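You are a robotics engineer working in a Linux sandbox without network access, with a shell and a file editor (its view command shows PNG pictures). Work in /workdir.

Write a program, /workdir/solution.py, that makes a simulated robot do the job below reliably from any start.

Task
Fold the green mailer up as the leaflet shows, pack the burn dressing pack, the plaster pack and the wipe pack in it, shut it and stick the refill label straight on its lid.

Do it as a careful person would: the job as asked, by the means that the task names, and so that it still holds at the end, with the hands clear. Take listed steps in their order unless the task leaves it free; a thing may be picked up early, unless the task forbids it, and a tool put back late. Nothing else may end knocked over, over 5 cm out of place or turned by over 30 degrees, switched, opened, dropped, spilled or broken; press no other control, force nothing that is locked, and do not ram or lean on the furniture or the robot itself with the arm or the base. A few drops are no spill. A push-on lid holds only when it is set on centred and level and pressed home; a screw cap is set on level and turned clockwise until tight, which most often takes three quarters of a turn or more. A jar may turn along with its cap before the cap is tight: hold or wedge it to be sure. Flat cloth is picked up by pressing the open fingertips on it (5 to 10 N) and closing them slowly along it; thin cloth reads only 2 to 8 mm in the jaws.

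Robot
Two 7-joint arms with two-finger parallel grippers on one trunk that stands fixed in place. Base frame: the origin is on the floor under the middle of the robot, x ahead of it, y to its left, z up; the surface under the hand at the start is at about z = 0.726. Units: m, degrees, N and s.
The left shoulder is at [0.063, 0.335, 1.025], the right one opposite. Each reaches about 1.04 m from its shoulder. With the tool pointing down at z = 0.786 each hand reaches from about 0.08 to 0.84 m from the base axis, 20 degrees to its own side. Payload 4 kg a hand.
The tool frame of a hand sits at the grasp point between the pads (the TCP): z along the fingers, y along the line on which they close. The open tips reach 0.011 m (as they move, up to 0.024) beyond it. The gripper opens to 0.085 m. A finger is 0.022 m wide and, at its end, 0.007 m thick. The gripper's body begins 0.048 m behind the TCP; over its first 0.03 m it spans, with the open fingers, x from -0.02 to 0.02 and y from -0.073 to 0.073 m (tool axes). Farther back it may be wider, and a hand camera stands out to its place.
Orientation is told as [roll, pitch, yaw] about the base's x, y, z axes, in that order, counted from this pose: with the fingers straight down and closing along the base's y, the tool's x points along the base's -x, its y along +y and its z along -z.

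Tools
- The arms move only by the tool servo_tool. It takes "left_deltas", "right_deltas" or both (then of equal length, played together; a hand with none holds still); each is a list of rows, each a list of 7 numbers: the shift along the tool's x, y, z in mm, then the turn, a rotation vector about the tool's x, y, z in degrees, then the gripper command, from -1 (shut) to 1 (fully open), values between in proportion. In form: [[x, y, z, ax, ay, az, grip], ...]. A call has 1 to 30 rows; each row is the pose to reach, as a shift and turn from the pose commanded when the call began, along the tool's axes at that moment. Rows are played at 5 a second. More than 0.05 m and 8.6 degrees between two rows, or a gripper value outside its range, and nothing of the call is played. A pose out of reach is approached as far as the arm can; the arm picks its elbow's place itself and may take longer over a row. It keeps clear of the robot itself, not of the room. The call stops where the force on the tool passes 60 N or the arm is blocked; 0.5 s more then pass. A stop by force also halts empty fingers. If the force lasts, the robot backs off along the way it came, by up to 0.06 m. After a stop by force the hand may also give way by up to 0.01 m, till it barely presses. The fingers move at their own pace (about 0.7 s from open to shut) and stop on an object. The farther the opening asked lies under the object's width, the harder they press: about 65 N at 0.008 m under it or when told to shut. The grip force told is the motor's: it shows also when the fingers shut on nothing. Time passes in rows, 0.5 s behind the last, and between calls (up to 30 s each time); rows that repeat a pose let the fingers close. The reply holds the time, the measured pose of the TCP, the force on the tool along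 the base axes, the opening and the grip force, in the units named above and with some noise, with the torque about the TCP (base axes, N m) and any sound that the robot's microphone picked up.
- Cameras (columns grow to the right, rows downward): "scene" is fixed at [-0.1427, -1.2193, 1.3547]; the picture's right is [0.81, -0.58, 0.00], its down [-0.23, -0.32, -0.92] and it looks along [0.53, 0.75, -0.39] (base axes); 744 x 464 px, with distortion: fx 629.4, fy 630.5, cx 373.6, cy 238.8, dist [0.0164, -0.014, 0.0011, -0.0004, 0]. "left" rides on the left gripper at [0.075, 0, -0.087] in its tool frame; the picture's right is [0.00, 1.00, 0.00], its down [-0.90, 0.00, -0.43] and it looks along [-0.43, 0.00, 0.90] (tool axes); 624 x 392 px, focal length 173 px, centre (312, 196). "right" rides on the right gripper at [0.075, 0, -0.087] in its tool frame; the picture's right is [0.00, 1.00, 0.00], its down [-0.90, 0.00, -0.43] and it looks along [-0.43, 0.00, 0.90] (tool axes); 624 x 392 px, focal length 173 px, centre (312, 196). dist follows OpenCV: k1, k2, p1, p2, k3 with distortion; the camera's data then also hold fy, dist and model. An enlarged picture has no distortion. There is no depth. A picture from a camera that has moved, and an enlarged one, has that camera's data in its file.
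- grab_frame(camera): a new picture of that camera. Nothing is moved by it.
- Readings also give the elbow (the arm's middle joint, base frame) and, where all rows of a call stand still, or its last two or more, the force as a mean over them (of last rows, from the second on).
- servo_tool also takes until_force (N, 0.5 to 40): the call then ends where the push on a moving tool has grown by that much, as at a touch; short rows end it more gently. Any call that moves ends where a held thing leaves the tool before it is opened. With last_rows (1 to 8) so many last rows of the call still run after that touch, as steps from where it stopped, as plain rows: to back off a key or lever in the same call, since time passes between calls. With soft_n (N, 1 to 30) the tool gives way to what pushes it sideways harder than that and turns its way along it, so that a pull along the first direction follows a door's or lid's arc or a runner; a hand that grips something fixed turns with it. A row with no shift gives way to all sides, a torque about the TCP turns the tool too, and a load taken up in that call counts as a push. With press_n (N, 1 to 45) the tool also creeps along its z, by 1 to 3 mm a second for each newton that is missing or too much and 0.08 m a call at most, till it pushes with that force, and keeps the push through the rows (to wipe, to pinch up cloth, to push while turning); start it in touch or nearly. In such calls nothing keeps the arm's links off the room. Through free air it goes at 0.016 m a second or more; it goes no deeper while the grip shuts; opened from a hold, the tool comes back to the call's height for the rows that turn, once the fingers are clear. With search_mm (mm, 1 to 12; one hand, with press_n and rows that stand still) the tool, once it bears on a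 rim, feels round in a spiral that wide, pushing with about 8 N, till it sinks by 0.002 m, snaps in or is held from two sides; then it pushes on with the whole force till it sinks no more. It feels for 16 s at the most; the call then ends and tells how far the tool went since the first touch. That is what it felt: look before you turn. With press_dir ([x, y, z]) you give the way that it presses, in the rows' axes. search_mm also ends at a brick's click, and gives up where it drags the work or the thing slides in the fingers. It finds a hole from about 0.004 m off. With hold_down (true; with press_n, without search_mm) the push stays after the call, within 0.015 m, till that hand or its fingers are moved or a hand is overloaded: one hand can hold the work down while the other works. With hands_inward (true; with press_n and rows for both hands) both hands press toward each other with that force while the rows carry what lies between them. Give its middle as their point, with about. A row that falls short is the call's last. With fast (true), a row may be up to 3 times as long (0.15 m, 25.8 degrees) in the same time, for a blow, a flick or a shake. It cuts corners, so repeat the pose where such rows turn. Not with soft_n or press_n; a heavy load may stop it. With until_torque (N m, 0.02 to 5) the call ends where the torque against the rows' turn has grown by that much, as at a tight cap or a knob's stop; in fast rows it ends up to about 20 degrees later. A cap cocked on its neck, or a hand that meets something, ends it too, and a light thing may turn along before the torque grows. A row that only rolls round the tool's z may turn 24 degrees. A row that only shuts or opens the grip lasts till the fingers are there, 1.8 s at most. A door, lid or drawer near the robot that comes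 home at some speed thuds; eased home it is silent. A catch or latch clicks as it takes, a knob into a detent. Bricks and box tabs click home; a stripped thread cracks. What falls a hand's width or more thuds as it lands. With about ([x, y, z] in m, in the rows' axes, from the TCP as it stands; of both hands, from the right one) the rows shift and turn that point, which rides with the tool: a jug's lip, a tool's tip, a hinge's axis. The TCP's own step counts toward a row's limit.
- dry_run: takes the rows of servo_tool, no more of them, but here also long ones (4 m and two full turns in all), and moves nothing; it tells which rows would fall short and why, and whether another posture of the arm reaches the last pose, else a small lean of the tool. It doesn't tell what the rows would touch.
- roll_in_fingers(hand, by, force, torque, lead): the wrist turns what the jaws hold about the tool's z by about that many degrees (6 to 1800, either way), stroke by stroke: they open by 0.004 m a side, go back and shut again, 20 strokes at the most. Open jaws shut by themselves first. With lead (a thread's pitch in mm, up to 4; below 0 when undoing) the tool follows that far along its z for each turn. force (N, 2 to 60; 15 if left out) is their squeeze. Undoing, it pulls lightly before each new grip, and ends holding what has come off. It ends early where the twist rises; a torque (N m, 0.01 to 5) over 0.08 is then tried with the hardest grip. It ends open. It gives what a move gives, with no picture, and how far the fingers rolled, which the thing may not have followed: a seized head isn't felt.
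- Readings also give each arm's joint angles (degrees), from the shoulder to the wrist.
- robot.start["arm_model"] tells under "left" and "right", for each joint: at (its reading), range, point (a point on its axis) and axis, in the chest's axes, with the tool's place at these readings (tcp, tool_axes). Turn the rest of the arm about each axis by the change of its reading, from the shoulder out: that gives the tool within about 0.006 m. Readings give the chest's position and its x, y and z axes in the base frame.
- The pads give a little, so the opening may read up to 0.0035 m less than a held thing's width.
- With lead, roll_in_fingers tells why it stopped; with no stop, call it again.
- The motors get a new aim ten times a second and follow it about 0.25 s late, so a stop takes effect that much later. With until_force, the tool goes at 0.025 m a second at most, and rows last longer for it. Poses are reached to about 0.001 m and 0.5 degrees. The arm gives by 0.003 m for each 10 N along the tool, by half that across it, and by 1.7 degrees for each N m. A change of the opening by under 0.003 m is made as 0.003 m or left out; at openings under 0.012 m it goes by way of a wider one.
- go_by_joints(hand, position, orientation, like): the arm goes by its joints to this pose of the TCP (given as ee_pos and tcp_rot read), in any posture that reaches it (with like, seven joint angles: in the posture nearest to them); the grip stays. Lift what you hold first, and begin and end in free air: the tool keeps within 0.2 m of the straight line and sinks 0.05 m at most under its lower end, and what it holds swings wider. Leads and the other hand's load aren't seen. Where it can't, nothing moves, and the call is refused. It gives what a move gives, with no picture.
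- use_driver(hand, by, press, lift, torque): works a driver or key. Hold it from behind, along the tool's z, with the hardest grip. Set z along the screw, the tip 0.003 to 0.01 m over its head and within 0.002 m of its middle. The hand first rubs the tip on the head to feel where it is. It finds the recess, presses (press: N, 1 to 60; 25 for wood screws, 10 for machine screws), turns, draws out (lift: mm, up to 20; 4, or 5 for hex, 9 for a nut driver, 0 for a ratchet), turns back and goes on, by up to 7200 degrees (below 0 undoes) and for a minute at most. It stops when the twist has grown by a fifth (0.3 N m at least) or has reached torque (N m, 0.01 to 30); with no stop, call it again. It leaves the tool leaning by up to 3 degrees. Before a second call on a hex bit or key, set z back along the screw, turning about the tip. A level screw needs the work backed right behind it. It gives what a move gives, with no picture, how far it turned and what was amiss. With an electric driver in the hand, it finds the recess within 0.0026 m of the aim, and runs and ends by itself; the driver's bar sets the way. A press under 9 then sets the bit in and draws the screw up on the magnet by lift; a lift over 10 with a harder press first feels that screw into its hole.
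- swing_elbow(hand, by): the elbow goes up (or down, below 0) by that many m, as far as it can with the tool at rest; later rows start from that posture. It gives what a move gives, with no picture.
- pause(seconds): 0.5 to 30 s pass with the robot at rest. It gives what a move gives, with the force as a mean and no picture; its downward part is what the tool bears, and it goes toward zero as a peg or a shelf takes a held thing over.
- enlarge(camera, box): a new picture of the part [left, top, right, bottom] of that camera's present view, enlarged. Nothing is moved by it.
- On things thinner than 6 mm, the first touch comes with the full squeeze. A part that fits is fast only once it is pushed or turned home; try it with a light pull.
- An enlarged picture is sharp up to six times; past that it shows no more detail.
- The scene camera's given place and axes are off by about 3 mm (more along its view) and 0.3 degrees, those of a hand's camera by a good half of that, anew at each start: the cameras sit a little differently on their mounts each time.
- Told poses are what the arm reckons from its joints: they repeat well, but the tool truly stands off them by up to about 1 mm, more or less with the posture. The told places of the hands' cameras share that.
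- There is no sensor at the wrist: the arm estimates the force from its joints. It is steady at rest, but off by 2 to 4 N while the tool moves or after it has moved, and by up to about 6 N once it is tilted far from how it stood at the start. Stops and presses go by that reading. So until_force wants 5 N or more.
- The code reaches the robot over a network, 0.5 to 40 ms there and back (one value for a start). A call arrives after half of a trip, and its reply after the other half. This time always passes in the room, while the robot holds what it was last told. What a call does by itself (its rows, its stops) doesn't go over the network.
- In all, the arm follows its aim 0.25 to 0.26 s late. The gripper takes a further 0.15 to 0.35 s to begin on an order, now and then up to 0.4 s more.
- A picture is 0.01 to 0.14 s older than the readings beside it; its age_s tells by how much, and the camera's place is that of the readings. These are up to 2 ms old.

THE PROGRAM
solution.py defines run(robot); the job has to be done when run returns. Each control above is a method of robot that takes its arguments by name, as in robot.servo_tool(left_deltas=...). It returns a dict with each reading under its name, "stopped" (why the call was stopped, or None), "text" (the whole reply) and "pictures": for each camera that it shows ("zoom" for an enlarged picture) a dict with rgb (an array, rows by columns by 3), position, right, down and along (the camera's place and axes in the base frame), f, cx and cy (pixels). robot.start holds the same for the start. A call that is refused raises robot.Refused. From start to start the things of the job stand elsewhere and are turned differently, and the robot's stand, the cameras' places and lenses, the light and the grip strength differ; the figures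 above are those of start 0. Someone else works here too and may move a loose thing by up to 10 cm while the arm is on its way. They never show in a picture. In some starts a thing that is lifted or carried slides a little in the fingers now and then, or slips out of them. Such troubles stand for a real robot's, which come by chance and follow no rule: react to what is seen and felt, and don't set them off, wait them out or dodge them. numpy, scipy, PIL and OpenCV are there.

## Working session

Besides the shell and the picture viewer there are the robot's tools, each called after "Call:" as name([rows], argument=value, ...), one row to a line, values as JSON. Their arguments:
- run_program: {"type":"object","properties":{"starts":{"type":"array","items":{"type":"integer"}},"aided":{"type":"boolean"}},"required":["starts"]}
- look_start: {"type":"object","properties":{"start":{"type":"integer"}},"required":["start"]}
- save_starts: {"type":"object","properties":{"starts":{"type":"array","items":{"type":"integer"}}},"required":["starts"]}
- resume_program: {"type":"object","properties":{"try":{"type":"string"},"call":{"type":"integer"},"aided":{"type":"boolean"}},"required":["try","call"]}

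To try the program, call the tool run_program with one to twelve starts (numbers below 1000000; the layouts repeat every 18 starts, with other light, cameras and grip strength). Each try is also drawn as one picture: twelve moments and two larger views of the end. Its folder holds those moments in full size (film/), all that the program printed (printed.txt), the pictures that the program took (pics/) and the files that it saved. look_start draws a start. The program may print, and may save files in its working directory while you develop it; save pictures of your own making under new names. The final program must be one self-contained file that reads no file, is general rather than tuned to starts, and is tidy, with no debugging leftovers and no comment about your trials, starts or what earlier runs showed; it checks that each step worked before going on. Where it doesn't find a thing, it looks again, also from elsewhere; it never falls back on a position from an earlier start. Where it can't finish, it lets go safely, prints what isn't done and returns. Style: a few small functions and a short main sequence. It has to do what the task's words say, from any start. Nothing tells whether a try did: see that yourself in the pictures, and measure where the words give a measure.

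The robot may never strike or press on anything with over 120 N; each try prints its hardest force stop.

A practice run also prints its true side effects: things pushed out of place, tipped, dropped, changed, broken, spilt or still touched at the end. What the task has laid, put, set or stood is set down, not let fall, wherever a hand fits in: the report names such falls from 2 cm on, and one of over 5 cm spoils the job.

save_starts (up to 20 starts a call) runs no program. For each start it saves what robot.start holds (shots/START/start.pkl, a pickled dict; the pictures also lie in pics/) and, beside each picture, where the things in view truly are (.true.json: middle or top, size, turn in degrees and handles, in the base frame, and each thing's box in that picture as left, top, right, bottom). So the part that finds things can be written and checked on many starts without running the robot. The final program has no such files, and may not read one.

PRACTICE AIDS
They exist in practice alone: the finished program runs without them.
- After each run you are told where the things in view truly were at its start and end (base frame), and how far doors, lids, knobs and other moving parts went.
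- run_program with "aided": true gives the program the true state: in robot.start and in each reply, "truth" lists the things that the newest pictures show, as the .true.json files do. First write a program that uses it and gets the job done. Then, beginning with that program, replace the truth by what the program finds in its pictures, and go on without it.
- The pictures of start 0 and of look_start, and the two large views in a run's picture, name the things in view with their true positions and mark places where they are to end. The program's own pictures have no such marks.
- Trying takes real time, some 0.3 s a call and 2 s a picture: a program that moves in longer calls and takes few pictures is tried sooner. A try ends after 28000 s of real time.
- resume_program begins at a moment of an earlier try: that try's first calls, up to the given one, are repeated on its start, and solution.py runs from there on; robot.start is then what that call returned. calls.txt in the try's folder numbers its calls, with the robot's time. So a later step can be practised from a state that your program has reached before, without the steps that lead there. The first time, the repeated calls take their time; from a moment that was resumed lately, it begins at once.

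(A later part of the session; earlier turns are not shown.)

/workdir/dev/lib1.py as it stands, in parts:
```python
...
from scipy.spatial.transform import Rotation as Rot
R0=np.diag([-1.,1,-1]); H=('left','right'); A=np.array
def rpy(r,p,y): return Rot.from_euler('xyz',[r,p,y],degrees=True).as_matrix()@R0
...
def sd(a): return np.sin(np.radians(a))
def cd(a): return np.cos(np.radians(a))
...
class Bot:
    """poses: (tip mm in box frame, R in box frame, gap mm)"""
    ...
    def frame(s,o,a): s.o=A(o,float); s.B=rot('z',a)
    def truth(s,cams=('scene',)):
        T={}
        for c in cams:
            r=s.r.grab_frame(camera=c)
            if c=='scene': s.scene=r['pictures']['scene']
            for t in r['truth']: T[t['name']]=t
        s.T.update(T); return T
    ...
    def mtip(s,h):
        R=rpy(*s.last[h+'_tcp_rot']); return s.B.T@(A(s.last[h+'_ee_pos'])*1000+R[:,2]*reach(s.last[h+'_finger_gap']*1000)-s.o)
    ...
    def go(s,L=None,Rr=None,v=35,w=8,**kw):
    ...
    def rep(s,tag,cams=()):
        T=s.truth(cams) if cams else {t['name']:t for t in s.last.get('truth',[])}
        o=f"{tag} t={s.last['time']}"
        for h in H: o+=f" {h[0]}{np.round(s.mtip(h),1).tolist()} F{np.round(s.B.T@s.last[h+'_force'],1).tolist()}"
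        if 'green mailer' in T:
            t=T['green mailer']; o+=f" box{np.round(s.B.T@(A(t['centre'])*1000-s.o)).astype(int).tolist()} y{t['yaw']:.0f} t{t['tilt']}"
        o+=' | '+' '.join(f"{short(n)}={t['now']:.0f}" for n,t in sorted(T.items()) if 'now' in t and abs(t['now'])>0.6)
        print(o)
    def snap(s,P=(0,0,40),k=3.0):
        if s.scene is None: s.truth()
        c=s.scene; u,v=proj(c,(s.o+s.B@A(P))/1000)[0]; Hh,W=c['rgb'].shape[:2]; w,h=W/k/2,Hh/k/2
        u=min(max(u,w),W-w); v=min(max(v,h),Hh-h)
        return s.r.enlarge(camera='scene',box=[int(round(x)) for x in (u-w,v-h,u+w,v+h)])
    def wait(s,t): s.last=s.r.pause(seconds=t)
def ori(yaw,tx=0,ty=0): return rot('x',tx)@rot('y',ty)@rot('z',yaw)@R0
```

Call:
run_program(starts=[12], aided=true)

```text
start 12: the program ran to its end; ended at 32 s after 29 calls; force stops 0; side effects: refill is still touched; picture: runs/005_start12/film.png
truly, at the start (base frame, m): green mailer middle [0.617, 0.078, 0.726], turned -88.0 degrees; burn dressing pack middle [0.692, -0.373, 0.737], turned 144.0 degrees; green mailer inside top [0.621, 0.078, 0.728], turned -88.0 degrees; plaster pack middle [0.741, -0.306, 0.737], turned 142.0 degrees; wipe pack middle [0.642, -0.442, 0.737], turned 146.0 degrees; refill label middle [0.638, 0.397, 0.8], turned -102.0 degrees; green mailer right inner wall middle [0.624, -0.13, 0.726], turned to 0.0 degrees (shut 90.0, open 0.0); green mailer right front ear middle [0.527, -0.047, 0.726], turned to -0.0 degrees (shut 90.0, open 0.0); green mailer right wall top middle [0.623, -0.092, 0.726], turned to 0.0 degrees (shut 90.0, open 0.0); green mailer left front ear middle [0.519, 0.198, 0.726], turned to -0.0 degrees (shut 90.0, open 0.0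); green mailer front wall middle [0.522, 0.075, 0.726], turned to 0.0 degrees (shut 90.0, open 0.0); green mailer right outer wall middle [0.621, -0.055, 0.726], turned to 0.0 degrees (shut 90.0, open 0.0); refill tray middle [0.692, -0.373, 0.732], turned 144.0 degrees; green mailer left outer wall middle [0.613, 0.211, 0.726], turned to 0.0 degrees (shut 90.0, open 0.0); green mailer left wall top middle [0.612, 0.249, 0.726], turned to 0.0 degrees (shut 90.0, open 0.0); green mailer left inner wall middle [0.611, 0.286, 0.726], turned to 0.0 degrees (shut 90.0, open 0.0)
truly, at the end (base frame, m): green mailer middle [0.619, 0.078, 0.726], turned -87.0 degrees; burn dressing pack middle [0.692, -0.373, 0.737], turned 144.0 degrees; green mailer inside top [0.623, 0.078, 0.728], turned -87.0 degrees; plaster pack middle [0.741, -0.306, 0.737], turned 142.0 degrees; wipe pack middle [0.642, -0.442, 0.737], turned 146.0 degrees; refill label middle [0.638, 0.397, 0.8], turned -102.0 degrees; green mailer left outer wall middle [0.613, 0.211, 0.726], turned to 0.0 degrees (shut 90.0, open 0.0); green mailer left back ear middle [0.708, 0.205, 0.726], turned to 0.0 degrees (shut 90.0, open 0.0); green mailer front wall middle [0.523, 0.073, 0.727], turned to 0.3 degrees (shut 90.0, open 0.0); green mailer left wall top middle [0.611, 0.249, 0.726], turned to -0.0 degrees (shut 90.0, open 0.0); green mailer right front ear middle [0.53, -0.049, 0.727], turned to 0.0 degrees (shut 90.0, open 0.0); green mailer back wall middle [0.715, 0.082, 0.726], turned to -0.0 degrees (shut 90.0, open 0.0); green mailer left inner wall middle [0.609, 0.286, 0.726], turned to -0.0 degrees (shut 90.0, open 0.0); green mailer left front ear middle [0.519, 0.196, 0.727], turned to 0.0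 degrees (shut 90.0, open 0.0); green mailer right outer wall middle [0.625, -0.055, 0.726], turned to -0.0 degrees (shut 90.0, open 0.0); green mailer left lid wing middle [0.804, 0.2, 0.726], turned to 0.0 degrees (shut 90.0, open 0.0)
truly, parts that move: green mailer right inner wall turns from 90 (shut) to 0 (open) degrees: 0 at the start, 0 to 0 on the way, 0 at the end; green mailer right front ear turns from 90 (shut) to 0 (open) degrees: -0 at the start, -0 to -0 on the way, 0 at the end; green mailer right wall top turns from 90 (shut) to 0 (open) degrees: 0 at the start, 0 to 0 on the way, 0 at the end; green mailer left front ear turns from 90 (shut) to 0 (open) degrees: -0 at the start, -0 to -0 on the way, 0 at the end; green mailer front wall turns from 90 (shut) to 0 (open) degrees: 0 at the start, 0 to 0.3 on the way, 0.3 at the end; green mailer right outer wall turns from 90 (shut) to 0 (open) degrees: 0 at the start, 0 to 0 on the way, -0 at the end; green mailer left outer wall turns from 90 (shut) to 0 (open) degrees: 0 at the start, 0 to 0 on the way, 0 at the end; green mailer left wall top turns from 90 (shut) to 0 (open) degrees: 0 at the start, 0 to 0 on the way, -0 at the end
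] y-88 t0 | 
z2 t=8.0 l[30.3, 70.0, 11.7] F[-0.9, 1.0, 1.6] r[-148.2, -49.9, 2.3] F[0.7, -0.0, 3.3] box[0, 0, 1] y-88 t0 | 
z1 t=9.1 l[30.3, 70.0, 11.7] F[-0.9, 1.0, 1.6] r[-148.3, -50.1, 1.1] F[1.4, -1.3, 2.8] box[0, 0, 1] y-88 t0 | 
z0 t=10.2 l[30.4, 70.1, 11.7] F[-0.9, 1.0, 1.5] r[-148.5, -50.0, 0.3] F[0.9, -1.4, 2.4] box[0, 0, 1] y-88 t0 | 
z-1 t=11.3 l[30.3, 70.1, 11.7] F[-0.9, 1.0, 1.6] r[-148.2, -50.0, -0.5] F[1.3, -0.7, 3.0] box[0, 0, 1] y-88 t0 | 
z-2 t=12.4 l[30.3, 70.0, 11.7] F[-0.9, 1.0, 1.5] r[-148.2, -50.0, -0.5] F[0.8, -1.2, 4.9] box[0, 0, 1] y-88 t0 | 
z-3 t=13.6 l[30.3, 70.0, 11.8] F[-0.9, 1.0, 1.6] r[-148.2, -50.0, -0.5] F[0.3, -1.7, 6.7] box[0, 0, 1] y-88 t0 | 
lz8 t=15.4 l[30.4, 70.3, 8.4] F[-0.2, 0.7, 1.4] r[-148.2, -49.9, 0.6] F[-0.2, -1.1, 1.4] box[0, 0, 1] y-88 t0 | 
lz6 t=16.5 l[30.3, 70.3, 6.2] F[-0.8, 0.9, 1.2] r[-148.3, -49.9, 0.5] F[-0.2, -1.1, 1.4] box[0, 0, 1] y-88 t0 | 
lz4 t=17.6 l[30.1, 70.1, 4.2] F[-1.1, 0.6, 0.5] r[-148.3, -49.9, 0.5] F[-0.2, -1.1, 1.3] box[0, 0, 1] y-88 t0 | 
lz3 t=18.7 l[30.3, 70.2, 4.0] F[-0.8, 0.5, 2.1] r[-148.3, -49.9, 0.5] F[-0.2, -1.2, 1.4] box[0, 0, 1] y-88 t0 | 
u-143 t=19.9 l[30.3, 70.2, 3.9] F[-0.3, 0.2, 2.3] r[-143.0, -50.4, 0.6] F[1.6, -0.7, 1.8] box[0, 0, 1] y-88 t0 | 
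u-142 t=21.0 l[30.3, 70.2, 3.9] F[-0.2, 0.2, 2.4] r[-142.1, -49.8, 0.9] F[0.5, -0.4, 2.4] box[0, 0, 1] y-88 t0 | 
u-141 t=22.1 l[30.3, 70.2, 3.9] F[-0.2, 0.2, 2.4] r[-141.4, -50.5, 0.9] F[1.1, -0.8, 0.7] box[0, 0, 1] y-88 t0 | 
u-140 t=23.2 l[30.2, 70.3, 3.9] F[-0.3, 0.5, 2.5] r[-139.7, -50.4, 1.2] F[0.3, -0.1, 0.5] box[1, 0, 1] y-88 t0 | 
u-139 t=24.3 l[30.3, 70.3, 3.9] F[-0.2, 0.6, 2.5] r[-139.3, -49.6, 1.0] F[-0.9, -0.4, 0.3] box[2, 0, 1] y-88 t0 | 
a5 t=25.3 l[30.3, 70.2, 3.9] F[-0.2, 0.5, 2.4] r[-138.3, -50.8, 6.2] F[1.2, -0.7, 1.6] box[2, 0, 1] y-87 t0 | 
a10 t=26.2 l[30.3, 70.2, 3.9] F[-0.2, 0.4, 2.4] r[-137.6, -50.2, 11.3] F[1.2, -1.2, 2.6] box[2, 0, 1] y-87 t0 | 
a20 t=27.3 l[30.2, 70.3, 3.9] F[-0.4, 0.5, 2.6] r[-134.8, -50.5, 21.6] F[1.3, -2.5, 0.0] box[2, 0, 1] y-87 t0 | 
a30 t=28.4 l[30.2, 70.3, 3.9] F[-0.3, 0.5, 2.4] r[-130.1, -49.9, 31.0] F[2.2, 0.7, 2.9] box[2, 0, 1] y-87 t0 | 
a45 t=29.9 l[30.2, 70.3, 3.9] F[-0.4, 0.4, 2.4] r[-119.3, -50.3, 43.4] F[-0.3, -1.7, -1.0] box[2, 0, 1] y-87 t0 | 
a60 t=31.5 l[30.2, 70.3, 3.9] F[-0.4, 0.5, 2.4] r[-106.0, -50.1, 53.0] F[1.5, -0.4, 0.5] box[2, 0, 1] y-87 t0 | 
x t=31.5 l[30.2, 70.3, 3.9] F[-0.4, 0.5, 2.4] r[-106.0, -50.1, 53.0] F[1.5, -0.4, 0.5] box[2, 0, 1] y-87 t0 |
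```

```bash
cd /workdir; cat > dev/last.sh <<'E'
#!/bin/bash
# prints the latest run's output and makes a montage of its zoom pictures
d=$(ls -d /workdir/runs/*/ | sort -V | tail -1); echo $d; [ "$1" != "q" ] && cut -c1-260 $d/printed.txt
python3 - $d <<'P'
import sys,glob
from PIL import Image
import numpy as np
f=sorted(glob.glob(sys.argv[1]+'pics/*zoom.png'))[-12:]
if f:
    c=2 if len(f)<=4 else 3; W,H=(620,387) if c==2 else (500,312)
    im=Image.new('RGB',(W*min(c,len(f)),H*((len(f)+c-1)//c)))
    for i,x in enumerate(f): im.paste(Image.open(x).resize((W,H)),((i%c)*W,(i//c)*H))
    a=np.asarray(im)/255.; Image.fromarray((a**0.7*255).astype('uint8')).save('/workdir/dev/m.png')
P
E
chmod +x dev/last.sh; dev/last.sh
```

```text
/workdir/runs/005_start12/
{'name': 'green mailer', 'centre': [0.617, 0.078, 0.726], 'size': [0.196, 0.123, 0.003], 'yaw': -88.0, 'tilt': 0, 'foot_top_z': [0.725, 0.728]}
above t=3.3 l[30.1, 68.9, 60.7] F[-0.7, 1.0, -0.2] r[-147.7, -50.1, 60.5] F[0.3, 0.1, 1.2] box[0, 0, 1] y-88 t0 | 
near t=5.0 l[30.4, 70.2, 11.8] F[-0.9, 1.0, 1.6] r[-147.9, -51.1, 6.7] F[2.5, -1.3, 2.3] box[0, 0, 1] y-88 t0 | 
z3 t=6.8 l[30.3, 70.1, 11.7] F[-0.9, 1.0, 1.6] r[-148.5, -50.2, 3.5] F[1.2, -1.2, 2.8] box[0, 0, 1] y-88 t0 | 
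z2 t=8.0 l[30.3, 70.0, 11.7] F[-0.9, 1.0, 1.6] r[-148.2, -49.9, 2.3] F[0.7, -0.0, 3.3] box[0, 0, 1] y-88 t0 | 
z1 t=9.1 l[30.3, 70.0, 11.7] F[-0.9, 1.0, 1.6] r[-148.3, -50.1, 1.1] F[1.4, -1.3, 2.8] box[0, 0, 1] y-88 t0 | 
z0 t=10.2 l[30.4, 70.1, 11.7] F[-0.9, 1.0, 1.5] r[-148.5, -50.0, 0.3] F[0.9, -1.4, 2.4] box[0, 0, 1] y-88 t0 | 
z-1 t=11.3 l[30.3, 70.1, 11.7] F[-0.9, 1.0, 1.6] r[-148.2, -50.0, -0.5] F[1.3, -0.7, 3.0] box[0, 0, 1] y-88 t0 | 
z-2 t=12.4 l[30.3, 70.0, 11.7] F[-0.9, 1.0, 1.5] r[-148.2, -50.0, -0.5] F[0.8, -1.2, 4.9] box[0, 0, 1] y-88 t0 | 
z-3 t=13.6 l[30.3, 70.0, 11.8] F[-0.9, 1.0, 1.6] r[-148.2, -50.0, -0.5] F[0.3, -1.7, 6.7] box[0, 0, 1] y-88 t0 | 
lz8 t=15.4 l[30.4, 70.3, 8.4] F[-0.2, 0.7, 1.4] r[-148.2, -49.9, 0.6] F[-0.2, -1.1, 1.4] box[0, 0, 1] y-88 t0 | 
lz6 t=16.5 l[30.3, 70.3, 6.2] F[-0.8, 0.9, 1.2] r[-148.3, -49.9, 0.5] F[-0.2, -1.1, 1.4] box[0, 0, 1] y-88 t0 | 
lz4 t=17.6 l[30.1, 70.1, 4.2] F[-1.1, 0.6, 0.5] r[-148.3, -49.9, 0.5] F[-0.2, -1.1, 1.3] box[0, 0, 1] y-88 t0 | 
lz3 t=18.7 l[30.3, 70.2, 4.0] F[-0.8, 0.5, 2.1] r[-148.3, -49.9, 0.5] F[-0.2, -1.2, 1.4] box[0, 0, 1] y-88 t0 | 
u-143 t=19.9 l[30.3, 70.2, 3.9] F[-0.3, 0.2, 2.3] r[-143.0, -50.4, 0.6] F[1.6, -0.7, 1.8] box[0, 0, 1] y-88 t0 | 
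u-142 t=21.0 l[30.3, 70.2, 3.9] F[-0.2, 0.2, 2.4] r[-142.1, -49.8, 0.9] F[0.5, -0.4, 2.4] box[0, 0, 1] y-88 t0 | 
u-141 t=22.1 l[30.3, 70.2, 3.9] F[-0.2, 0.2, 2.4] r[-141.4, -50.5, 0.9] F[1.1, -0.8, 0.7] box[0, 0, 1] y-88 t0 | 
u-140 t=23.2 l[30.2, 70.3, 3.9] F[-0.3, 0.5, 2.5] r[-139.7, -50.4, 1.2] F[0.3, -0.1, 0.5] box[1, 0, 1] y-88 t0 | 
u-139 t=24.3 l[30.3, 70.3, 3.9] F[-0.2, 0.6, 2.5] r[-139.3, -49.6, 1.0] F[-0.9, -0.4, 0.3] box[2, 0, 1] y-88 t0 | 
a5 t=25.3 l[30.3, 70.2, 3.9] F[-0.2, 0.5, 2.4] r[-138.3, -50.8, 6.2] F[1.2, -0.7, 1.6] box[2, 0, 1] y-87 t0 | 
a10 t=26.2 l[30.3, 70.2, 3.9] F[-0.2, 0.4, 2.4] r[-137.6, -50.2, 11.3] F[1.2, -1.2, 2.6] box[2, 0, 1] y-87 t0 | 
a20 t=27.3 l[30.2, 70.3, 3.9] F[-0.4, 0.5, 2.6] r[-134.8, -50.5, 21.6] F[1.3, -2.5, 0.0] box[2, 0, 1] y-87 t0 | 
a30 t=28.4 l[30.2, 70.3, 3.9] F[-0.3, 0.5, 2.4] r[-130.1, -49.9, 31.0] F[2.2, 0.7, 2.9] box[2, 0, 1] y-87 t0 | 
a45 t=29.9 l[30.2, 70.3, 3.9] F[-0.4, 0.4, 2.4] r[-119.3, -50.3, 43.4] F[-0.3, -1.7, -1.0] box[2, 0, 1] y-87 t0 | 
a60 t=31.5 l[30.2, 70.3, 3.9] F[-0.4, 0.5, 2.4] r[-106.0, -50.1, 53.0] F[1.5, -0.4, 0.5] box[2, 0, 1] y-87 t0 | 
x t=31.5 l[30.2, 70.3, 3.9] F[-0.4, 0.5, 2.4] r[-106.0, -50.1, 53.0] F[1.5, -0.4, 0.5] box[2, 0, 1] y-87 t0 | 
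```

View /workdir/dev/m.png

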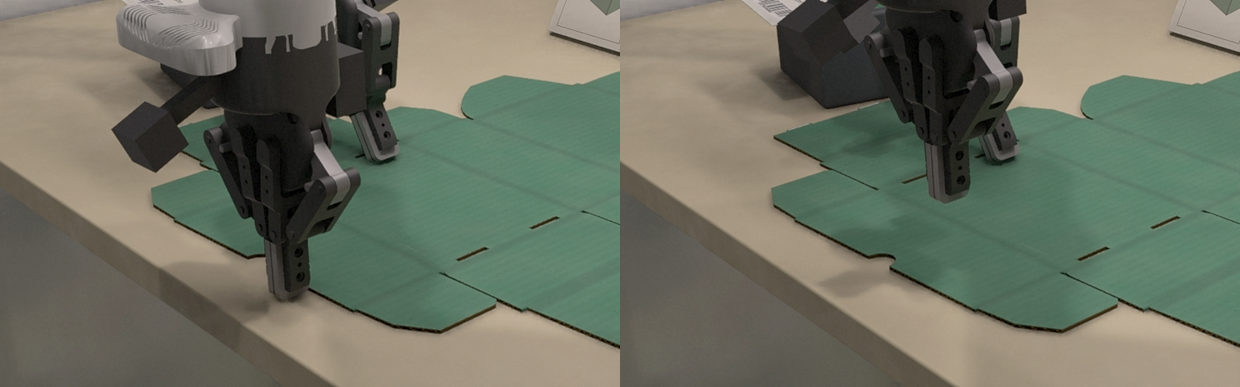

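```bash
cd /workdir; python3 - <<'E'
s=open('dev/lib1.py').read()
s=s.replace("R0=np.diag","_log=open('log.txt','w')\ndef print(*a): _log.write(' '.join(str(x) for x in a)+'\\n'); _log.flush()\nR0=np.diag",1)
open('dev/lib1.py','w').write(s)
s=open('dev/last.sh').read().replace('printed.txt','log.txt'); open('dev/last.sh','w').write(s)
E
cat dev/lib1.py > solution.py; cat >> solution.py <<'E'
def run(robot):
    b=Bot(robot); T=b.truth(); m=T['green mailer']
    b.frame([m['centre'][0]*1000,m['centre'][1]*1000,m['foot_top_z'][0]*1000-0.5],m['yaw']+90)
    b.go([([30,50,60],ori(0,-30),0)],[([-148,-30,60],ori(0),0)])
    b.go([([30,50,12],),([30,50,-3],)],[([-148,-30,6],),([-148,-30,0.5],)]); b.rep('near')
    for u in (-141,-140,-139,-138):
        b.go(None,[([u,-30,.5],),(None,),(None,)]); b.rep(f'u{u}')
    for a in (3,6,10,20,30,45,60):
        b.go(None,[([-62-65*cd(a)-11,-30,0.5+60*sd(a)],)],v=4); b.rep(f'a{a}')
    b.snap((-80,0,30))
    b.go(None,[([-145,-30,45],)],v=10); b.rep('released')
    b.wait(3); b.rep('3s'); b.wait(10); b.rep('13s')
    b.snap((-80,0,30))
E
```

```text
(no output)
```

Call:
run_program(starts=[12], aided=true)

```text
start 12: the program ran to its end; ended at 33 s after 19 calls; force stops 0; side effects: refill is still touched; picture: runs/006_start12/film.png
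truly, at the start (base frame, m): green mailer middle [0.617, 0.078, 0.726], turned -88.0 degrees; burn dressing pack middle [0.692, -0.373, 0.737], turned 144.0 degrees; green mailer inside top [0.621, 0.078, 0.728], turned -88.0 degrees; plaster pack middle [0.741, -0.306, 0.737], turned 142.0 degrees; wipe pack middle [0.642, -0.442, 0.737], turned 146.0 degrees; refill label middle [0.638, 0.397, 0.8], turned -102.0 degrees; green mailer right inner wall middle [0.624, -0.13, 0.726], turned to 0.0 degrees (shut 90.0, open 0.0); green mailer right front ear middle [0.527, -0.047, 0.726], turned to -0.0 degrees (shut 90.0, open 0.0); green mailer right wall top middle [0.623, -0.092, 0.726], turned to 0.0 degrees (shut 90.0, open 0.0); green mailer left front ear middle [0.519, 0.198, 0.726], turned to -0.0 degrees (shut 90.0, open 0.0); green mailer front wall middle [0.522, 0.075, 0.726], turned to 0.0 degrees (shut 90.0, open 0.0); green mailer right outer wall middle [0.621, -0.055, 0.726], turned to 0.0 degrees (shut 90.0, open 0.0); refill tray middle [0.692, -0.373, 0.732], turned 144.0 degrees; green mailer left outer wall middle [0.613, 0.211, 0.726], turned to 0.0 degrees (shut 90.0, open 0.0); green mailer left wall top middle [0.612, 0.249, 0.726], turned to 0.0 degrees (shut 90.0, open 0.0); green mailer left inner wall middle [0.611, 0.286, 0.726], turned to 0.0 degrees (shut 90.0, open 0.0)
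truly, at the end (base frame, m): green mailer middle [0.62, 0.078, 0.726], turned -88.0 degrees; burn dressing pack middle [0.692, -0.373, 0.737], turned 144.0 degrees; green mailer inside top [0.624, 0.078, 0.728], turned -88.0 degrees; plaster pack middle [0.741, -0.306, 0.737], turned 142.0 degrees; wipe pack middle [0.642, -0.442, 0.737], turned 146.0 degrees; refill label middle [0.638, 0.397, 0.8], turned -102.0 degrees; green mailer left outer wall middle [0.614, 0.211, 0.726], turned to 0.0 degrees (shut 90.0, open 0.0); green mailer front wall middle [0.524, 0.074, 0.727], turned to 1.2 degrees (shut 90.0, open 0.0); green mailer left back ear middle [0.709, 0.204, 0.726], turned to 0.0 degrees (shut 90.0, open 0.0); green mailer back wall middle [0.716, 0.082, 0.726], turned to 0.0 degrees (shut 90.0, open 0.0); green mailer left wall top middle [0.612, 0.248, 0.726], turned to -0.0 degrees (shut 90.0, open 0.0); green mailer right front ear middle [0.53, -0.049, 0.727], turned to 0.0 degrees (shut 90.0, open 0.0); green mailer left front ear middle [0.52, 0.196, 0.727], turned to 0.0 degrees (shut 90.0, open 0.0); green mailer left inner wall middle [0.611, 0.286, 0.726], turned to -0.0 degrees (shut 90.0, open 0.0); green mailer left lid wing middle [0.805, 0.199, 0.726], turned to 0.0 degrees (shut 90.0, open 0.0); green mailer lid middle [0.81, 0.086, 0.726], turned to -0.0 degrees (shut 90.0, open 0.0)
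truly, parts that move: green mailer right inner wall turns from 90 (shut) to 0 (open) degrees: 0 at the start, 0 to 0 on the way, 0 at the end; green mailer right front ear turns from 90 (shut) to 0 (open) degrees: -0 at the start, -0 to -0 on the way, 0 at the end; green mailer right wall top turns from 90 (shut) to 0 (open) degrees: 0 at the start, 0 to 0 on the way, 0 at the end; green mailer left front ear turns from 90 (shut) to 0 (open) degrees: -0 at the start, -0 to -0 on the way, 0 at the end; green mailer front wall turns from 90 (shut) to 0 (open) degrees: 0 at the start, 0 to 1.7 on the way, 1.2 at the end; green mailer right outer wall turns from 90 (shut) to 0 (open) degrees: 0 at the start, 0 to 0 on the way, -0 at the end; green mailer left outer wall turns from 90 (shut) to 0 (open) degrees: 0 at the start, 0 to 0 on the way, 0 at the end; green mailer left wall top turns from 90 (shut) to 0 (open) degrees: 0 at the start, 0 to 0 on the way, -0 at the end
```

```bash
cd /workdir; dev/last.sh
```

```text
/workdir/runs/006_start12/
near t=4.4 l[30.7, 49.3, 3.4] F[-3.8, 3.8, 11.8] r[-148.4, -30.7, 0.9] F[1.0, -1.2, 1.6] box[0, 0, 2] y-88 t0 | 
u-141 t=6.3 l[30.8, 49.3, 3.3] F[-3.8, 3.8, 11.8] r[-141.4, -30.5, 0.7] F[0.1, -1.0, -0.2] box[0, 0, 2] y-88 t0 | 
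u-140 t=7.4 l[31.1, 49.1, 3.4] F[-3.3, 3.6, 11.5] r[-140.4, -30.5, 0.8] F[-2.4, -0.3, 0.6] box[1, 0, 2] y-88 t0 | 
u-139 t=8.5 l[31.5, 49.0, 3.4] F[-2.7, 3.3, 11.3] r[-140.0, -30.4, 1.0] F[-2.5, 0.5, 1.8] box[1, 0, 2] y-88 t0 | 
u-138 t=9.7 l[32.1, 49.0, 3.4] F[-2.0, 2.6, 11.4] r[-139.0, -30.2, 0.6] F[-1.6, -0.2, 1.0] box[2, 0, 2] y-88 t0 | 
a3 t=10.4 l[32.2, 49.0, 3.5] F[-1.7, 2.5, 11.4] r[-138.6, -30.3, 3.4] F[-2.2, 1.3, 1.1] box[3, 0, 2] y-88 t0 | F=2
a6 t=11.2 l[32.2, 49.0, 3.5] F[-1.7, 2.5, 11.4] r[-137.3, -30.1, 6.8] F[3.0, -0.8, -1.0] box[3, 0, 2] y-88 t0 | F=1
a10 t=12.2 l[32.2, 48.9, 3.5] F[-1.8, 2.5, 11.5] r[-137.4, -29.9, 11.0] F[0.5, 0.4, -0.3] box[3, 0, 2] y-88 t0 | F=1
a20 t=13.3 l[32.2, 48.9, 3.5] F[-1.7, 2.5, 11.4] r[-134.4, -30.5, 21.0] F[1.5, -0.7, 1.8] box[3, 0, 2] y-88 t0 | F=1
a30 t=14.4 l[32.2, 48.9, 3.5] F[-1.6, 2.6, 11.4] r[-128.8, -30.1, 30.8] F[0.9, -0.2, -0.1] box[3, 0, 2] y-88 t0 | F=1
a45 t=15.9 l[32.3, 48.9, 3.5] F[-1.6, 2.5, 11.4] r[-118.7, -29.9, 43.1] F[0.3, -0.9, 1.6] box[3, 0, 2] y-88 t0 | F=1
a60 t=17.4 l[32.3, 48.9, 3.5] F[-1.5, 2.6, 11.5] r[-105.6, -29.5, 52.3] F[-0.2, -2.0, 0.0] box[3, 0, 2] y-88 t0 | F=1
released t=19.0 l[32.3, 48.9, 3.5] F[-1.5, 2.5, 11.5] r[-144.6, -30.2, 45.5] F[1.3, -0.2, 1.3] box[3, 0, 2] y-88 t0 | F=1
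3s t=22.5 l[32.3, 48.9, 3.5] F[-1.4, 2.5, 11.5] r[-144.9, -30.2, 44.7] F[2.0, -0.9, 1.7] box[3, 0, 2] y-88 t0 | F=1
13s t=33.0 l[32.3, 48.9, 3.5] F[-1.3, 2.3, 11.4] r[-144.9, -30.2, 44.7] F[2.0, -0.7, 1.7] box[3, 0, 2] y-88 t0 | F=1
```

```bash
cd /workdir; cat dev/lib1.py > solution.py; cat >> solution.py <<'E'
def ang(b,n): return {t['name']:t for t in b.last['truth']}['green mailer '+n]['now']
def run(robot):
    b=Bot(robot); T=b.truth(); m=T['green mailer']
    b.frame([m['centre'][0]*1000,m['centre'][1]*1000,m['foot_top_z'][0]*1000-0.5],m['yaw']+90)
    b.go([([30,30,60],ori(0,-25),0)],[([-148,-30,60],ori(0),0)])
    b.go([([30,30,12],),([30,30,-10],)],[([-148,-30,6],),([-148,-30,0.5],)]); b.rep('near')
    b.snap((-140,-30,10),12)
    for u in (-140,-136,-132):
        b.go(None,[([u,-30,0],),(None,),(None,)]); b.rep(f'u{u}')
    for a in (3,6,10,20,30,45,60):
        b.go(None,[([-62-59*cd(a)-11,-30,0.5+58*sd(a)],)],v=4); b.rep(f'a{a}')
    b.snap((-80,0,30))
    b.go(None,[([-145,-30,45],)],v=10); b.rep('released')
    b.wait(3); b.rep('3s'); b.wait(10); b.rep('13s')
    a0=ang(b,'front wall')
    if a0>15:
      for top in (90,110,130,150):
        b.go(None,[([-148,-30,10],)]+[([-62-(50*cd(a)+3*sd(a))-11*(1 if a<90 else 1),-30,1+50*sd(a)-3*cd(a)],) for a in range(20,top+1,10)],v=10); b.rep(f'to {top}')
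        b.go(None,[([-62-(50*cd(a)+3*sd(a))-11,-30,1+50*sd(a)-3*cd(a)],) for a in range(top,89,-10)]+[([-148,-30,45],)],v=10); b.rep('released'); b.wait(5); b.rep('5s')
    b.snap((-80,0,30))
E
```

```text
(no output)
```

Call:
run_program(starts=[12], aided=true)

```text
start 12: the program ran to its end; ended at 32 s after 19 calls; force stops 0; side effects: refill is still touched; picture: runs/007_start12/film.png
truly, at the start (base frame, m): green mailer middle [0.617, 0.078, 0.726], turned -88.0 degrees; burn dressing pack middle [0.692, -0.373, 0.737], turned 144.0 degrees; green mailer inside top [0.621, 0.078, 0.728], turned -88.0 degrees; plaster pack middle [0.741, -0.306, 0.737], turned 142.0 degrees; wipe pack middle [0.642, -0.442, 0.737], turned 146.0 degrees; refill label middle [0.638, 0.397, 0.8], turned -102.0 degrees; green mailer right inner wall middle [0.624, -0.13, 0.726], turned to 0.0 degrees (shut 90.0, open 0.0); green mailer right front ear middle [0.527, -0.047, 0.726], turned to -0.0 degrees (shut 90.0, open 0.0); green mailer right wall top middle [0.623, -0.092, 0.726], turned to 0.0 degrees (shut 90.0, open 0.0); green mailer left front ear middle [0.519, 0.198, 0.726], turned to -0.0 degrees (shut 90.0, open 0.0); green mailer front wall middle [0.522, 0.075, 0.726], turned to 0.0 degrees (shut 90.0, open 0.0); green mailer right outer wall middle [0.621, -0.055, 0.726], turned to 0.0 degrees (shut 90.0, open 0.0); refill tray middle [0.692, -0.373, 0.732], turned 144.0 degrees; green mailer left outer wall middle [0.613, 0.211, 0.726], turned to 0.0 degrees (shut 90.0, open 0.0); green mailer left wall top middle [0.612, 0.249, 0.726], turned to 0.0 degrees (shut 90.0, open 0.0); green mailer left inner wall middle [0.611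, 0.286, 0.726], turned to 0.0 degrees (shut 90.0, open 0.0)
truly, at the end (base frame, m): green mailer middle [0.622, 0.078, 0.726], turned -88.0 degrees; burn dressing pack middle [0.692, -0.373, 0.737], turned 144.0 degrees; green mailer inside top [0.626, 0.078, 0.728], turned -88.0 degrees; plaster pack middle [0.741, -0.306, 0.737], turned 142.0 degrees; wipe pack middle [0.642, -0.442, 0.737], turned 146.0 degrees; refill label middle [0.638, 0.397, 0.8], turned -102.0 degrees; green mailer back wall middle [0.718, 0.082, 0.726], turned to 0.0 degrees (shut 90.0, open 0.0); green mailer front wall middle [0.526, 0.074, 0.727], turned to 0.9 degrees (shut 90.0, open 0.0); green mailer left outer wall middle [0.616, 0.211, 0.726], turned to 0.0 degrees (shut 90.0, open 0.0); green mailer left back ear middle [0.711, 0.204, 0.726], turned to 0.0 degrees (shut 90.0, open 0.0); green mailer right front ear middle [0.533, -0.048, 0.727], turned to 0.0 degrees (shut 90.0, open 0.0); green mailer left wall top middle [0.615, 0.249, 0.726], turned to -0.0 degrees (shut 90.0, open 0.0); green mailer left front ear middle [0.522, 0.197, 0.727], turned to 0.0 degrees (shut 90.0, open 0.0); green mailer lid middle [0.812, 0.086, 0.726], turned to -0.0 degrees (shut 90.0, open 0.0); green mailer left inner wall middle [0.613, 0.286, 0.726], turned to -0.0 degrees (shut 90.0, open 0.0); green mailer right back ear middle [0.722, -0.04, 0.726], turned to 0.0 degrees (shut 90.0, open 0.0)
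truly, parts that move: green mailer right inner wall turns from 90 (shut) to 0 (open) degrees: 0 at the start, 0 to 0 on the way, 0 at the end; green mailer right front ear turns from 90 (shut) to 0 (open) degrees: -0 at the start, -0 to -0 on the way, 0 at the end; green mailer right wall top turns from 90 (shut) to 0 (open) degrees: 0 at the start, 0 to 0 on the way, 0 at the end; green mailer left front ear turns from 90 (shut) to 0 (open) degrees: -0 at the start, -0 to -0 on the way, 0 at the end; green mailer front wall turns from 90 (shut) to 0 (open) degrees: 0 at the start, 0 to 3.5 on the way, 0.9 at the end; green mailer right outer wall turns from 90 (shut) to 0 (open) degrees: 0 at the start, 0 to 0 on the way, 0 at the end; green mailer left outer wall turns from 90 (shut) to 0 (open) degrees: 0 at the start, 0 to 0 on the way, 0 at the end; green mailer left wall top turns from 90 (shut) to 0 (open) degrees: 0 at the start, 0 to 0 on the way, -0 at the end
```

```bash
cd /workdir; dev/last.sh
```

```text
/workdir/runs/007_start12/
near t=5.2 l[30.7, 29.0, 2.6] F[-6.5, 4.4, 21.1] r[-148.0, -30.4, 0.8] F[0.5, -1.9, -0.2] box[1, 0, 2] y-88 t0 | 
u-140 t=6.3 l[30.7, 29.0, 2.6] F[-6.5, 4.3, 21.0] r[-140.4, -30.2, -0.0] F[1.7, -1.2, 0.6] box[1, 0, 2] y-88 t0 | 
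u-136 t=7.4 l[31.5, 29.2, 2.7] F[-5.4, 4.3, 20.0] r[-138.9, -30.5, 0.5] F[-2.6, -1.6, 2.8] box[2, 0, 2] y-88 t0 | 
u-132 t=8.6 l[33.1, 29.6, 2.6] F[-3.2, 3.4, 18.4] r[-136.7, -30.2, 0.2] F[-4.9, -2.2, 3.2] box[4, 0, 2] y-88 t0 | 
a3 t=9.3 l[33.6, 29.6, 2.7] F[-2.5, 3.4, 17.6] r[-136.3, -30.3, 2.0] F[-4.1, -3.4, 1.0] box[5, 0, 2] y-88 t0 | F=1
a6 t=10.0 l[33.6, 29.6, 2.7] F[-2.5, 3.3, 17.6] r[-136.1, -30.2, 5.2] F[-5.1, -1.6, 0.4] box[5, 0, 2] y-88 t0 | F=4
a10 t=10.9 l[33.6, 29.6, 2.6] F[-2.7, 3.2, 17.8] r[-130.9, -30.3, 10.8] F[1.9, -1.3, 1.4] box[5, 0, 2] y-88 t0 | F=1
a20 t=12.8 l[33.6, 29.6, 2.6] F[-2.7, 3.3, 17.8] r[-128.6, -30.7, 19.8] F[1.8, -0.9, 1.3] box[5, 0, 2] y-88 t0 | F=1
a30 t=13.9 l[33.6, 29.6, 2.6] F[-2.6, 3.3, 17.7] r[-124.3, -30.5, 29.4] F[0.9, -0.9, 0.8] box[5, 0, 2] y-88 t0 | F=1
a45 t=15.2 l[33.6, 29.5, 2.6] F[-2.5, 3.2, 17.7] r[-115.0, -30.6, 41.5] F[1.1, -0.1, 0.7] box[5, 0, 2] y-88 t0 | F=1
a60 t=16.5 l[33.7, 29.5, 2.6] F[-2.5, 3.3, 17.7] r[-102.8, -30.4, 50.5] F[-0.4, -0.2, 1.6] box[5, 0, 2] y-88 t0 | F=1
released t=18.1 l[33.7, 29.5, 2.6] F[-2.5, 3.3, 17.6] r[-145.8, -30.6, 44.5] F[2.1, 0.4, 0.7] box[5, 0, 2] y-88 t0 | F=1
3s t=21.6 l[33.7, 29.5, 2.6] F[-2.4, 3.2, 17.8] r[-145.6, -30.7, 44.3] F[2.3, 0.5, 0.7] box[5, 0, 2] y-88 t0 | F=1
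13s t=32.1 l[33.7, 29.4, 2.6] F[-2.3, 3.1, 17.7] r[-145.6, -30.7, 44.3] F[2.3, 0.5, 0.7] box[5, 0, 2] y-88 t0 | F=1
```

View /workdir/dev/m.png

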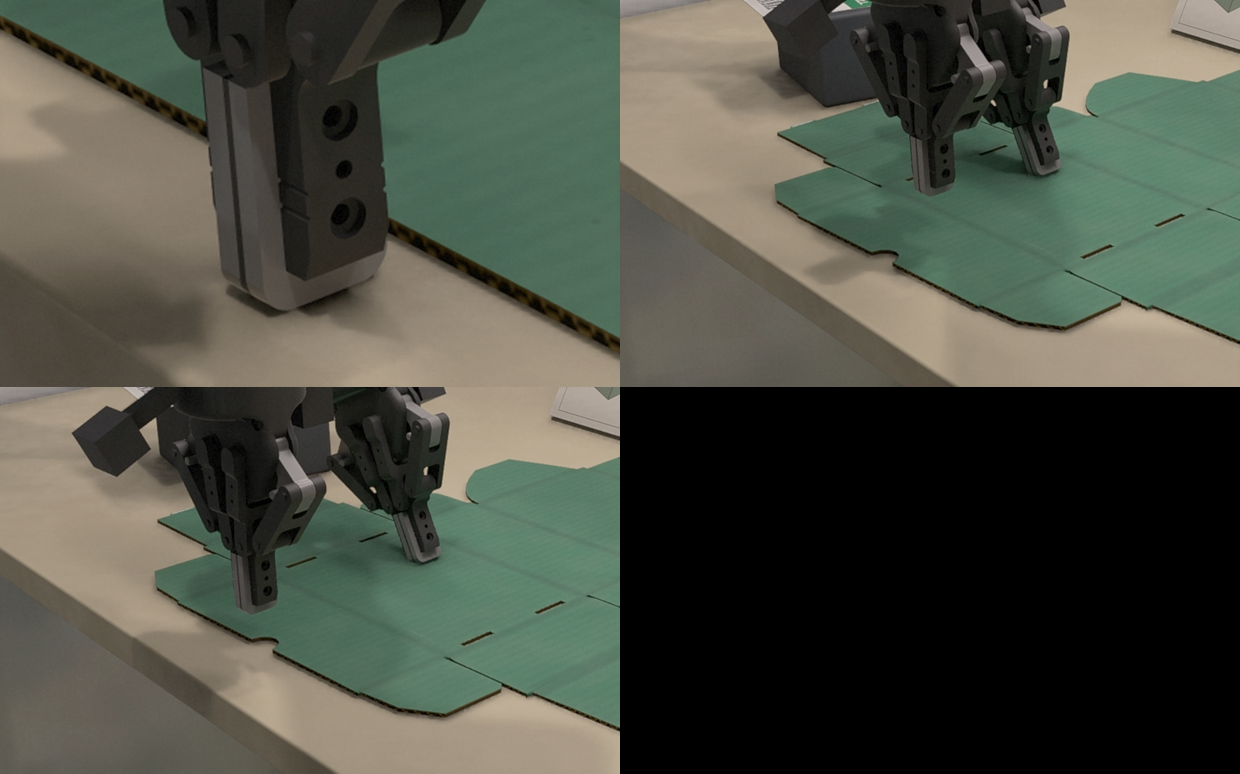

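```bash
cd /workdir; cat >> dev/lib1.py <<'E'
def ang(b,n): return {t['name']:t for t in b.last['truth']}.get('green mailer '+n,{}).get('now')
def setup(robot):
    b=Bot(robot); T=b.truth(); m=T['green mailer']
    b.frame([m['centre'][0]*1000,m['centre'][1]*1000,m['foot_top_z'][0]*1000-0.5],m['yaw']+90); return b
def boxat(b): return b.B.T@(A({t['name']:t for t in b.last['truth']}['green mailer']['centre'])*1000-b.o)
E
cat dev/lib1.py > solution.py; cat >> solution.py <<'E'
def run(robot):
    b=setup(robot)
    b.go([([40,30,60],ori(0,-30,10),0)],[([-105,-30,60],ori(90),85)])
    b.go([([40,30,12],),([40,30,-12],)]); b.snap((-80,0,30))
    def P(u,z,t): R=ori(90,0,-t); return (A([u,-30,z])-R[:,1]*42.5,R,85)
    for t,pre in ((4,6),(4,12),(12,6),(12,12),(25,6),(25,12),(40,8),(55,8)):
        u0=-130+boxat(b)[0]
        b.go(None,[P(u0-6,15,t),P(u0-6,-1.5,t)]); zz=(b.mtip('right')+ori(90,0,-t)[:,1]*42.5)[2]
        b.go(None,[P(u0-6,zz-.5,t),P(u0+pre,zz-.5,t)],v=5); o=[]
        f=b.B.T@b.last['right_force']
        o.append(ang(b,'front wall'))
        for z in (3,6,10,14):
            b.go(None,[P(u0+pre,z,t)],v=4); o.append((ang(b,'front wall'),round((b.mtip('right')+ori(90,0,-t)[:,1]*42.5)[2].item(),1),b.last['right_force'][2]))
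        if t==25: b.snap((-110,-30,10),6)
        b.go(None,[P(u0-10,14,t)],v=8)
        print(t,pre,'touch',round(zz,1),f.round(1),o,'kept',ang(b,'front wall'),boxat(b).round())
        if ang(b,'front wall')>0.4:
            b.go(None,[P(u0-10,35,12),P(u0+12,35,12),P(u0+12,-2,12),P(u0+12,15,12),P(u0-6,15,12)],v=12); print('   flat',ang(b,'front wall'))
E
```

```text
(no output)
```

Call:
run_program(starts=[12], aided=true)

```text
start 12: the program ran to its end; ended at 80 s after 62 calls; force stops 0; side effects: none; picture: runs/008_start12/film.png
truly, at the start (base frame, m): green mailer middle [0.617, 0.078, 0.726], turned -88.0 degrees; burn dressing pack middle [0.692, -0.373, 0.737], turned 144.0 degrees; green mailer inside top [0.621, 0.078, 0.728], turned -88.0 degrees; plaster pack middle [0.741, -0.306, 0.737], turned 142.0 degrees; wipe pack middle [0.642, -0.442, 0.737], turned 146.0 degrees; refill label middle [0.638, 0.397, 0.8], turned -102.0 degrees; green mailer right inner wall middle [0.624, -0.13, 0.726], turned to 0.0 degrees (shut 90.0, open 0.0); green mailer right front ear middle [0.527, -0.047, 0.726], turned to -0.0 degrees (shut 90.0, open 0.0); green mailer right wall top middle [0.623, -0.092, 0.726], turned to 0.0 degrees (shut 90.0, open 0.0); green mailer left front ear middle [0.519, 0.198, 0.726], turned to -0.0 degrees (shut 90.0, open 0.0); green mailer front wall middle [0.522, 0.075, 0.726], turned to 0.0 degrees (shut 90.0, open 0.0); green mailer right outer wall middle [0.621, -0.055, 0.726], turned to 0.0 degrees (shut 90.0, open 0.0); refill tray middle [0.692, -0.373, 0.732], turned 144.0 degrees; green mailer left outer wall middle [0.613, 0.211, 0.726], turned to 0.0 degrees (shut 90.0, open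 0.0); green mailer left wall top middle [0.612, 0.249, 0.726], turned to 0.0 degrees (shut 90.0, open 0.0); green mailer left inner wall middle [0.611, 0.286, 0.726], turned to 0.0 degrees (shut 90.0, open 0.0)
truly, at the end (base frame, m): green mailer middle [0.617, 0.078, 0.726], turned -88.0 degrees; burn dressing pack middle [0.692, -0.373, 0.737], turned 144.0 degrees; green mailer inside top [0.621, 0.078, 0.728], turned -88.0 degrees; plaster pack middle [0.741, -0.306, 0.737], turned 142.0 degrees; wipe pack middle [0.642, -0.442, 0.737], turned 146.0 degrees; refill label middle [0.638, 0.397, 0.8], turned -102.0 degrees; green mailer back wall middle [0.713, 0.081, 0.726], turned to -0.0 degrees (shut 90.0, open 0.0); green mailer left outer wall middle [0.613, 0.211, 0.726], turned to 0.0 degrees (shut 90.0, open 0.0); green mailer left back ear middle [0.708, 0.204, 0.726], turned to 0.0 degrees (shut 90.0, open 0.0); green mailer right front ear middle [0.527, -0.047, 0.726], turned to -0.0 degrees (shut 90.0, open 0.0); green mailer front wall middle [0.522, 0.075, 0.726], turned to 0.0 degrees (shut 90.0, open 0.0); green mailer left wall top middle [0.612, 0.249, 0.726], turned to 0.0 degrees (shut 90.0, open 0.0); green mailer left front ear middle [0.519, 0.198, 0.726], turned to -0.0 degrees (shut 90.0, open 0.0); green mailer left inner wall middle [0.611, 0.286, 0.726], turned to 0.0 degrees (shut 90.0, open 0.0); green mailer lid middle [0.808, 0.084, 0.726], turned to -0.0 degrees (shut 90.0, open 0.0); green mailer left lid wing middle [0.805, 0.197, 0.726], turned to 0.0 degrees (shut 90.0, open 0.0)
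truly, parts that move: green mailer right inner wall turns from 90 (shut) to 0 (open) degrees: 0 at the start, 0 to 0 on the way, 0 at the end; green mailer right front ear turns from 90 (shut) to 0 (open) degrees: -0 at the start, -0 to -0 on the way, -0 at the end; green mailer right wall top turns from 90 (shut) to 0 (open) degrees: 0 at the start, 0 to 0 on the way, 0 at the end; green mailer left front ear turns from 90 (shut) to 0 (open) degrees: -0 at the start, -0 to -0 on the way, -0 at the end; green mailer front wall turns from 90 (shut) to 0 (open) degrees: 0 at the start, 0 to 0 on the way, 0 at the end; green mailer right outer wall turns from 90 (shut) to 0 (open) degrees: 0 at the start, 0 to 0 on the way, 0 at the end; green mailer left outer wall turns from 90 (shut) to 0 (open) degrees: 0 at the start, 0 to 0 on the way, 0 at the end; green mailer left wall top turns from 90 (shut) to 0 (open) degrees: 0 at the start, 0 to 0 on the way, 0 at the end
```

```bash
cd /workdir; dev/last.sh
```

```text
/workdir/runs/008_start12/
   >> ['right hand out of reach, approached as far as the arm can: row 11 (row 11: joint 7 at its end (1 is at the shoulder); short by 0.018 m and 5.0 degrees)']
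4 6 touch 25.6 [ 1.7 -0.7  0.9] [0.0, (0.0, 30.3, 1.9), (0.0, 33.5, 0.1), (0.0, 37.6, -0.2), (0.0, 41.2, 0.7)] kept 0.0 [0. 0. 2.]
   >> ['right hand out of reach, approached as far as the arm can: row 2 (row 2: joint 7 at its end (1 is at the shoulder); short by 0.004 m and 1.0 degrees)']
4 12 touch 25.7 [ 0.4 -0.7  1.7] [0.0, (0.0, 48.4, 1.0), (0.0, 51.4, 0.7), (0.0, 55.1, 0.8), (0.0, 58.9, 0.9)] kept 0.0 [0. 0. 2.]
12 6 touch 43.4 [1.7 0.7 1.3] [0.0, (0.0, 47.9, 0.6), (0.0, 51.5, 0.7), (0.0, 55.3, 3.5), (0.0, 59.7, -0.2)] kept 0.0 [0. 0. 2.]
12 12 touch 43.8 [0.9 0.1 2. ] [0.0, (0.0, 48.1, 1.2), (0.0, 51.2, 0.8), (0.0, 55.7, -0.1), (0.0, 59.4, 0.8)] kept 0.0 [0. 0. 2.]
25 6 touch 43.6 [2.5 0.  0.7] [0.0, (0.0, 47.6, 0.6), (0.0, 51.2, 2.3), (0.0, 55.4, 1.3), (0.0, 59.0, 0.2)] kept 0.0 [0. 0. 2.]
25 12 touch 43.8 [ 2.3 -0.7  1. ] [0.0, (0.0, 48.3, 0.7), (0.0, 50.8, 1.4), (0.0, 55.3, 1.9), (0.0, 59.9, -1.1)] kept 0.0 [0. 0. 2.]
40 8 touch 43.7 [ 0.8 -0.   2.6] [0.0, (0.0, 47.8, 2.4), (0.0, 51.0, 1.9), (0.0, 55.2, 0.5), (0.0, 59.4, 0.9)] kept 0.0 [0. 0. 2.]
55 8 touch 43.8 [0.8 0.8 2.1] [0.0, (0.0, 48.2, 2.4), (0.0, 50.8, 2.6), (0.0, 55.3, 2.0), (0.0, 59.6, 3.2)] kept 0.0 [0. 0. 2.]
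```

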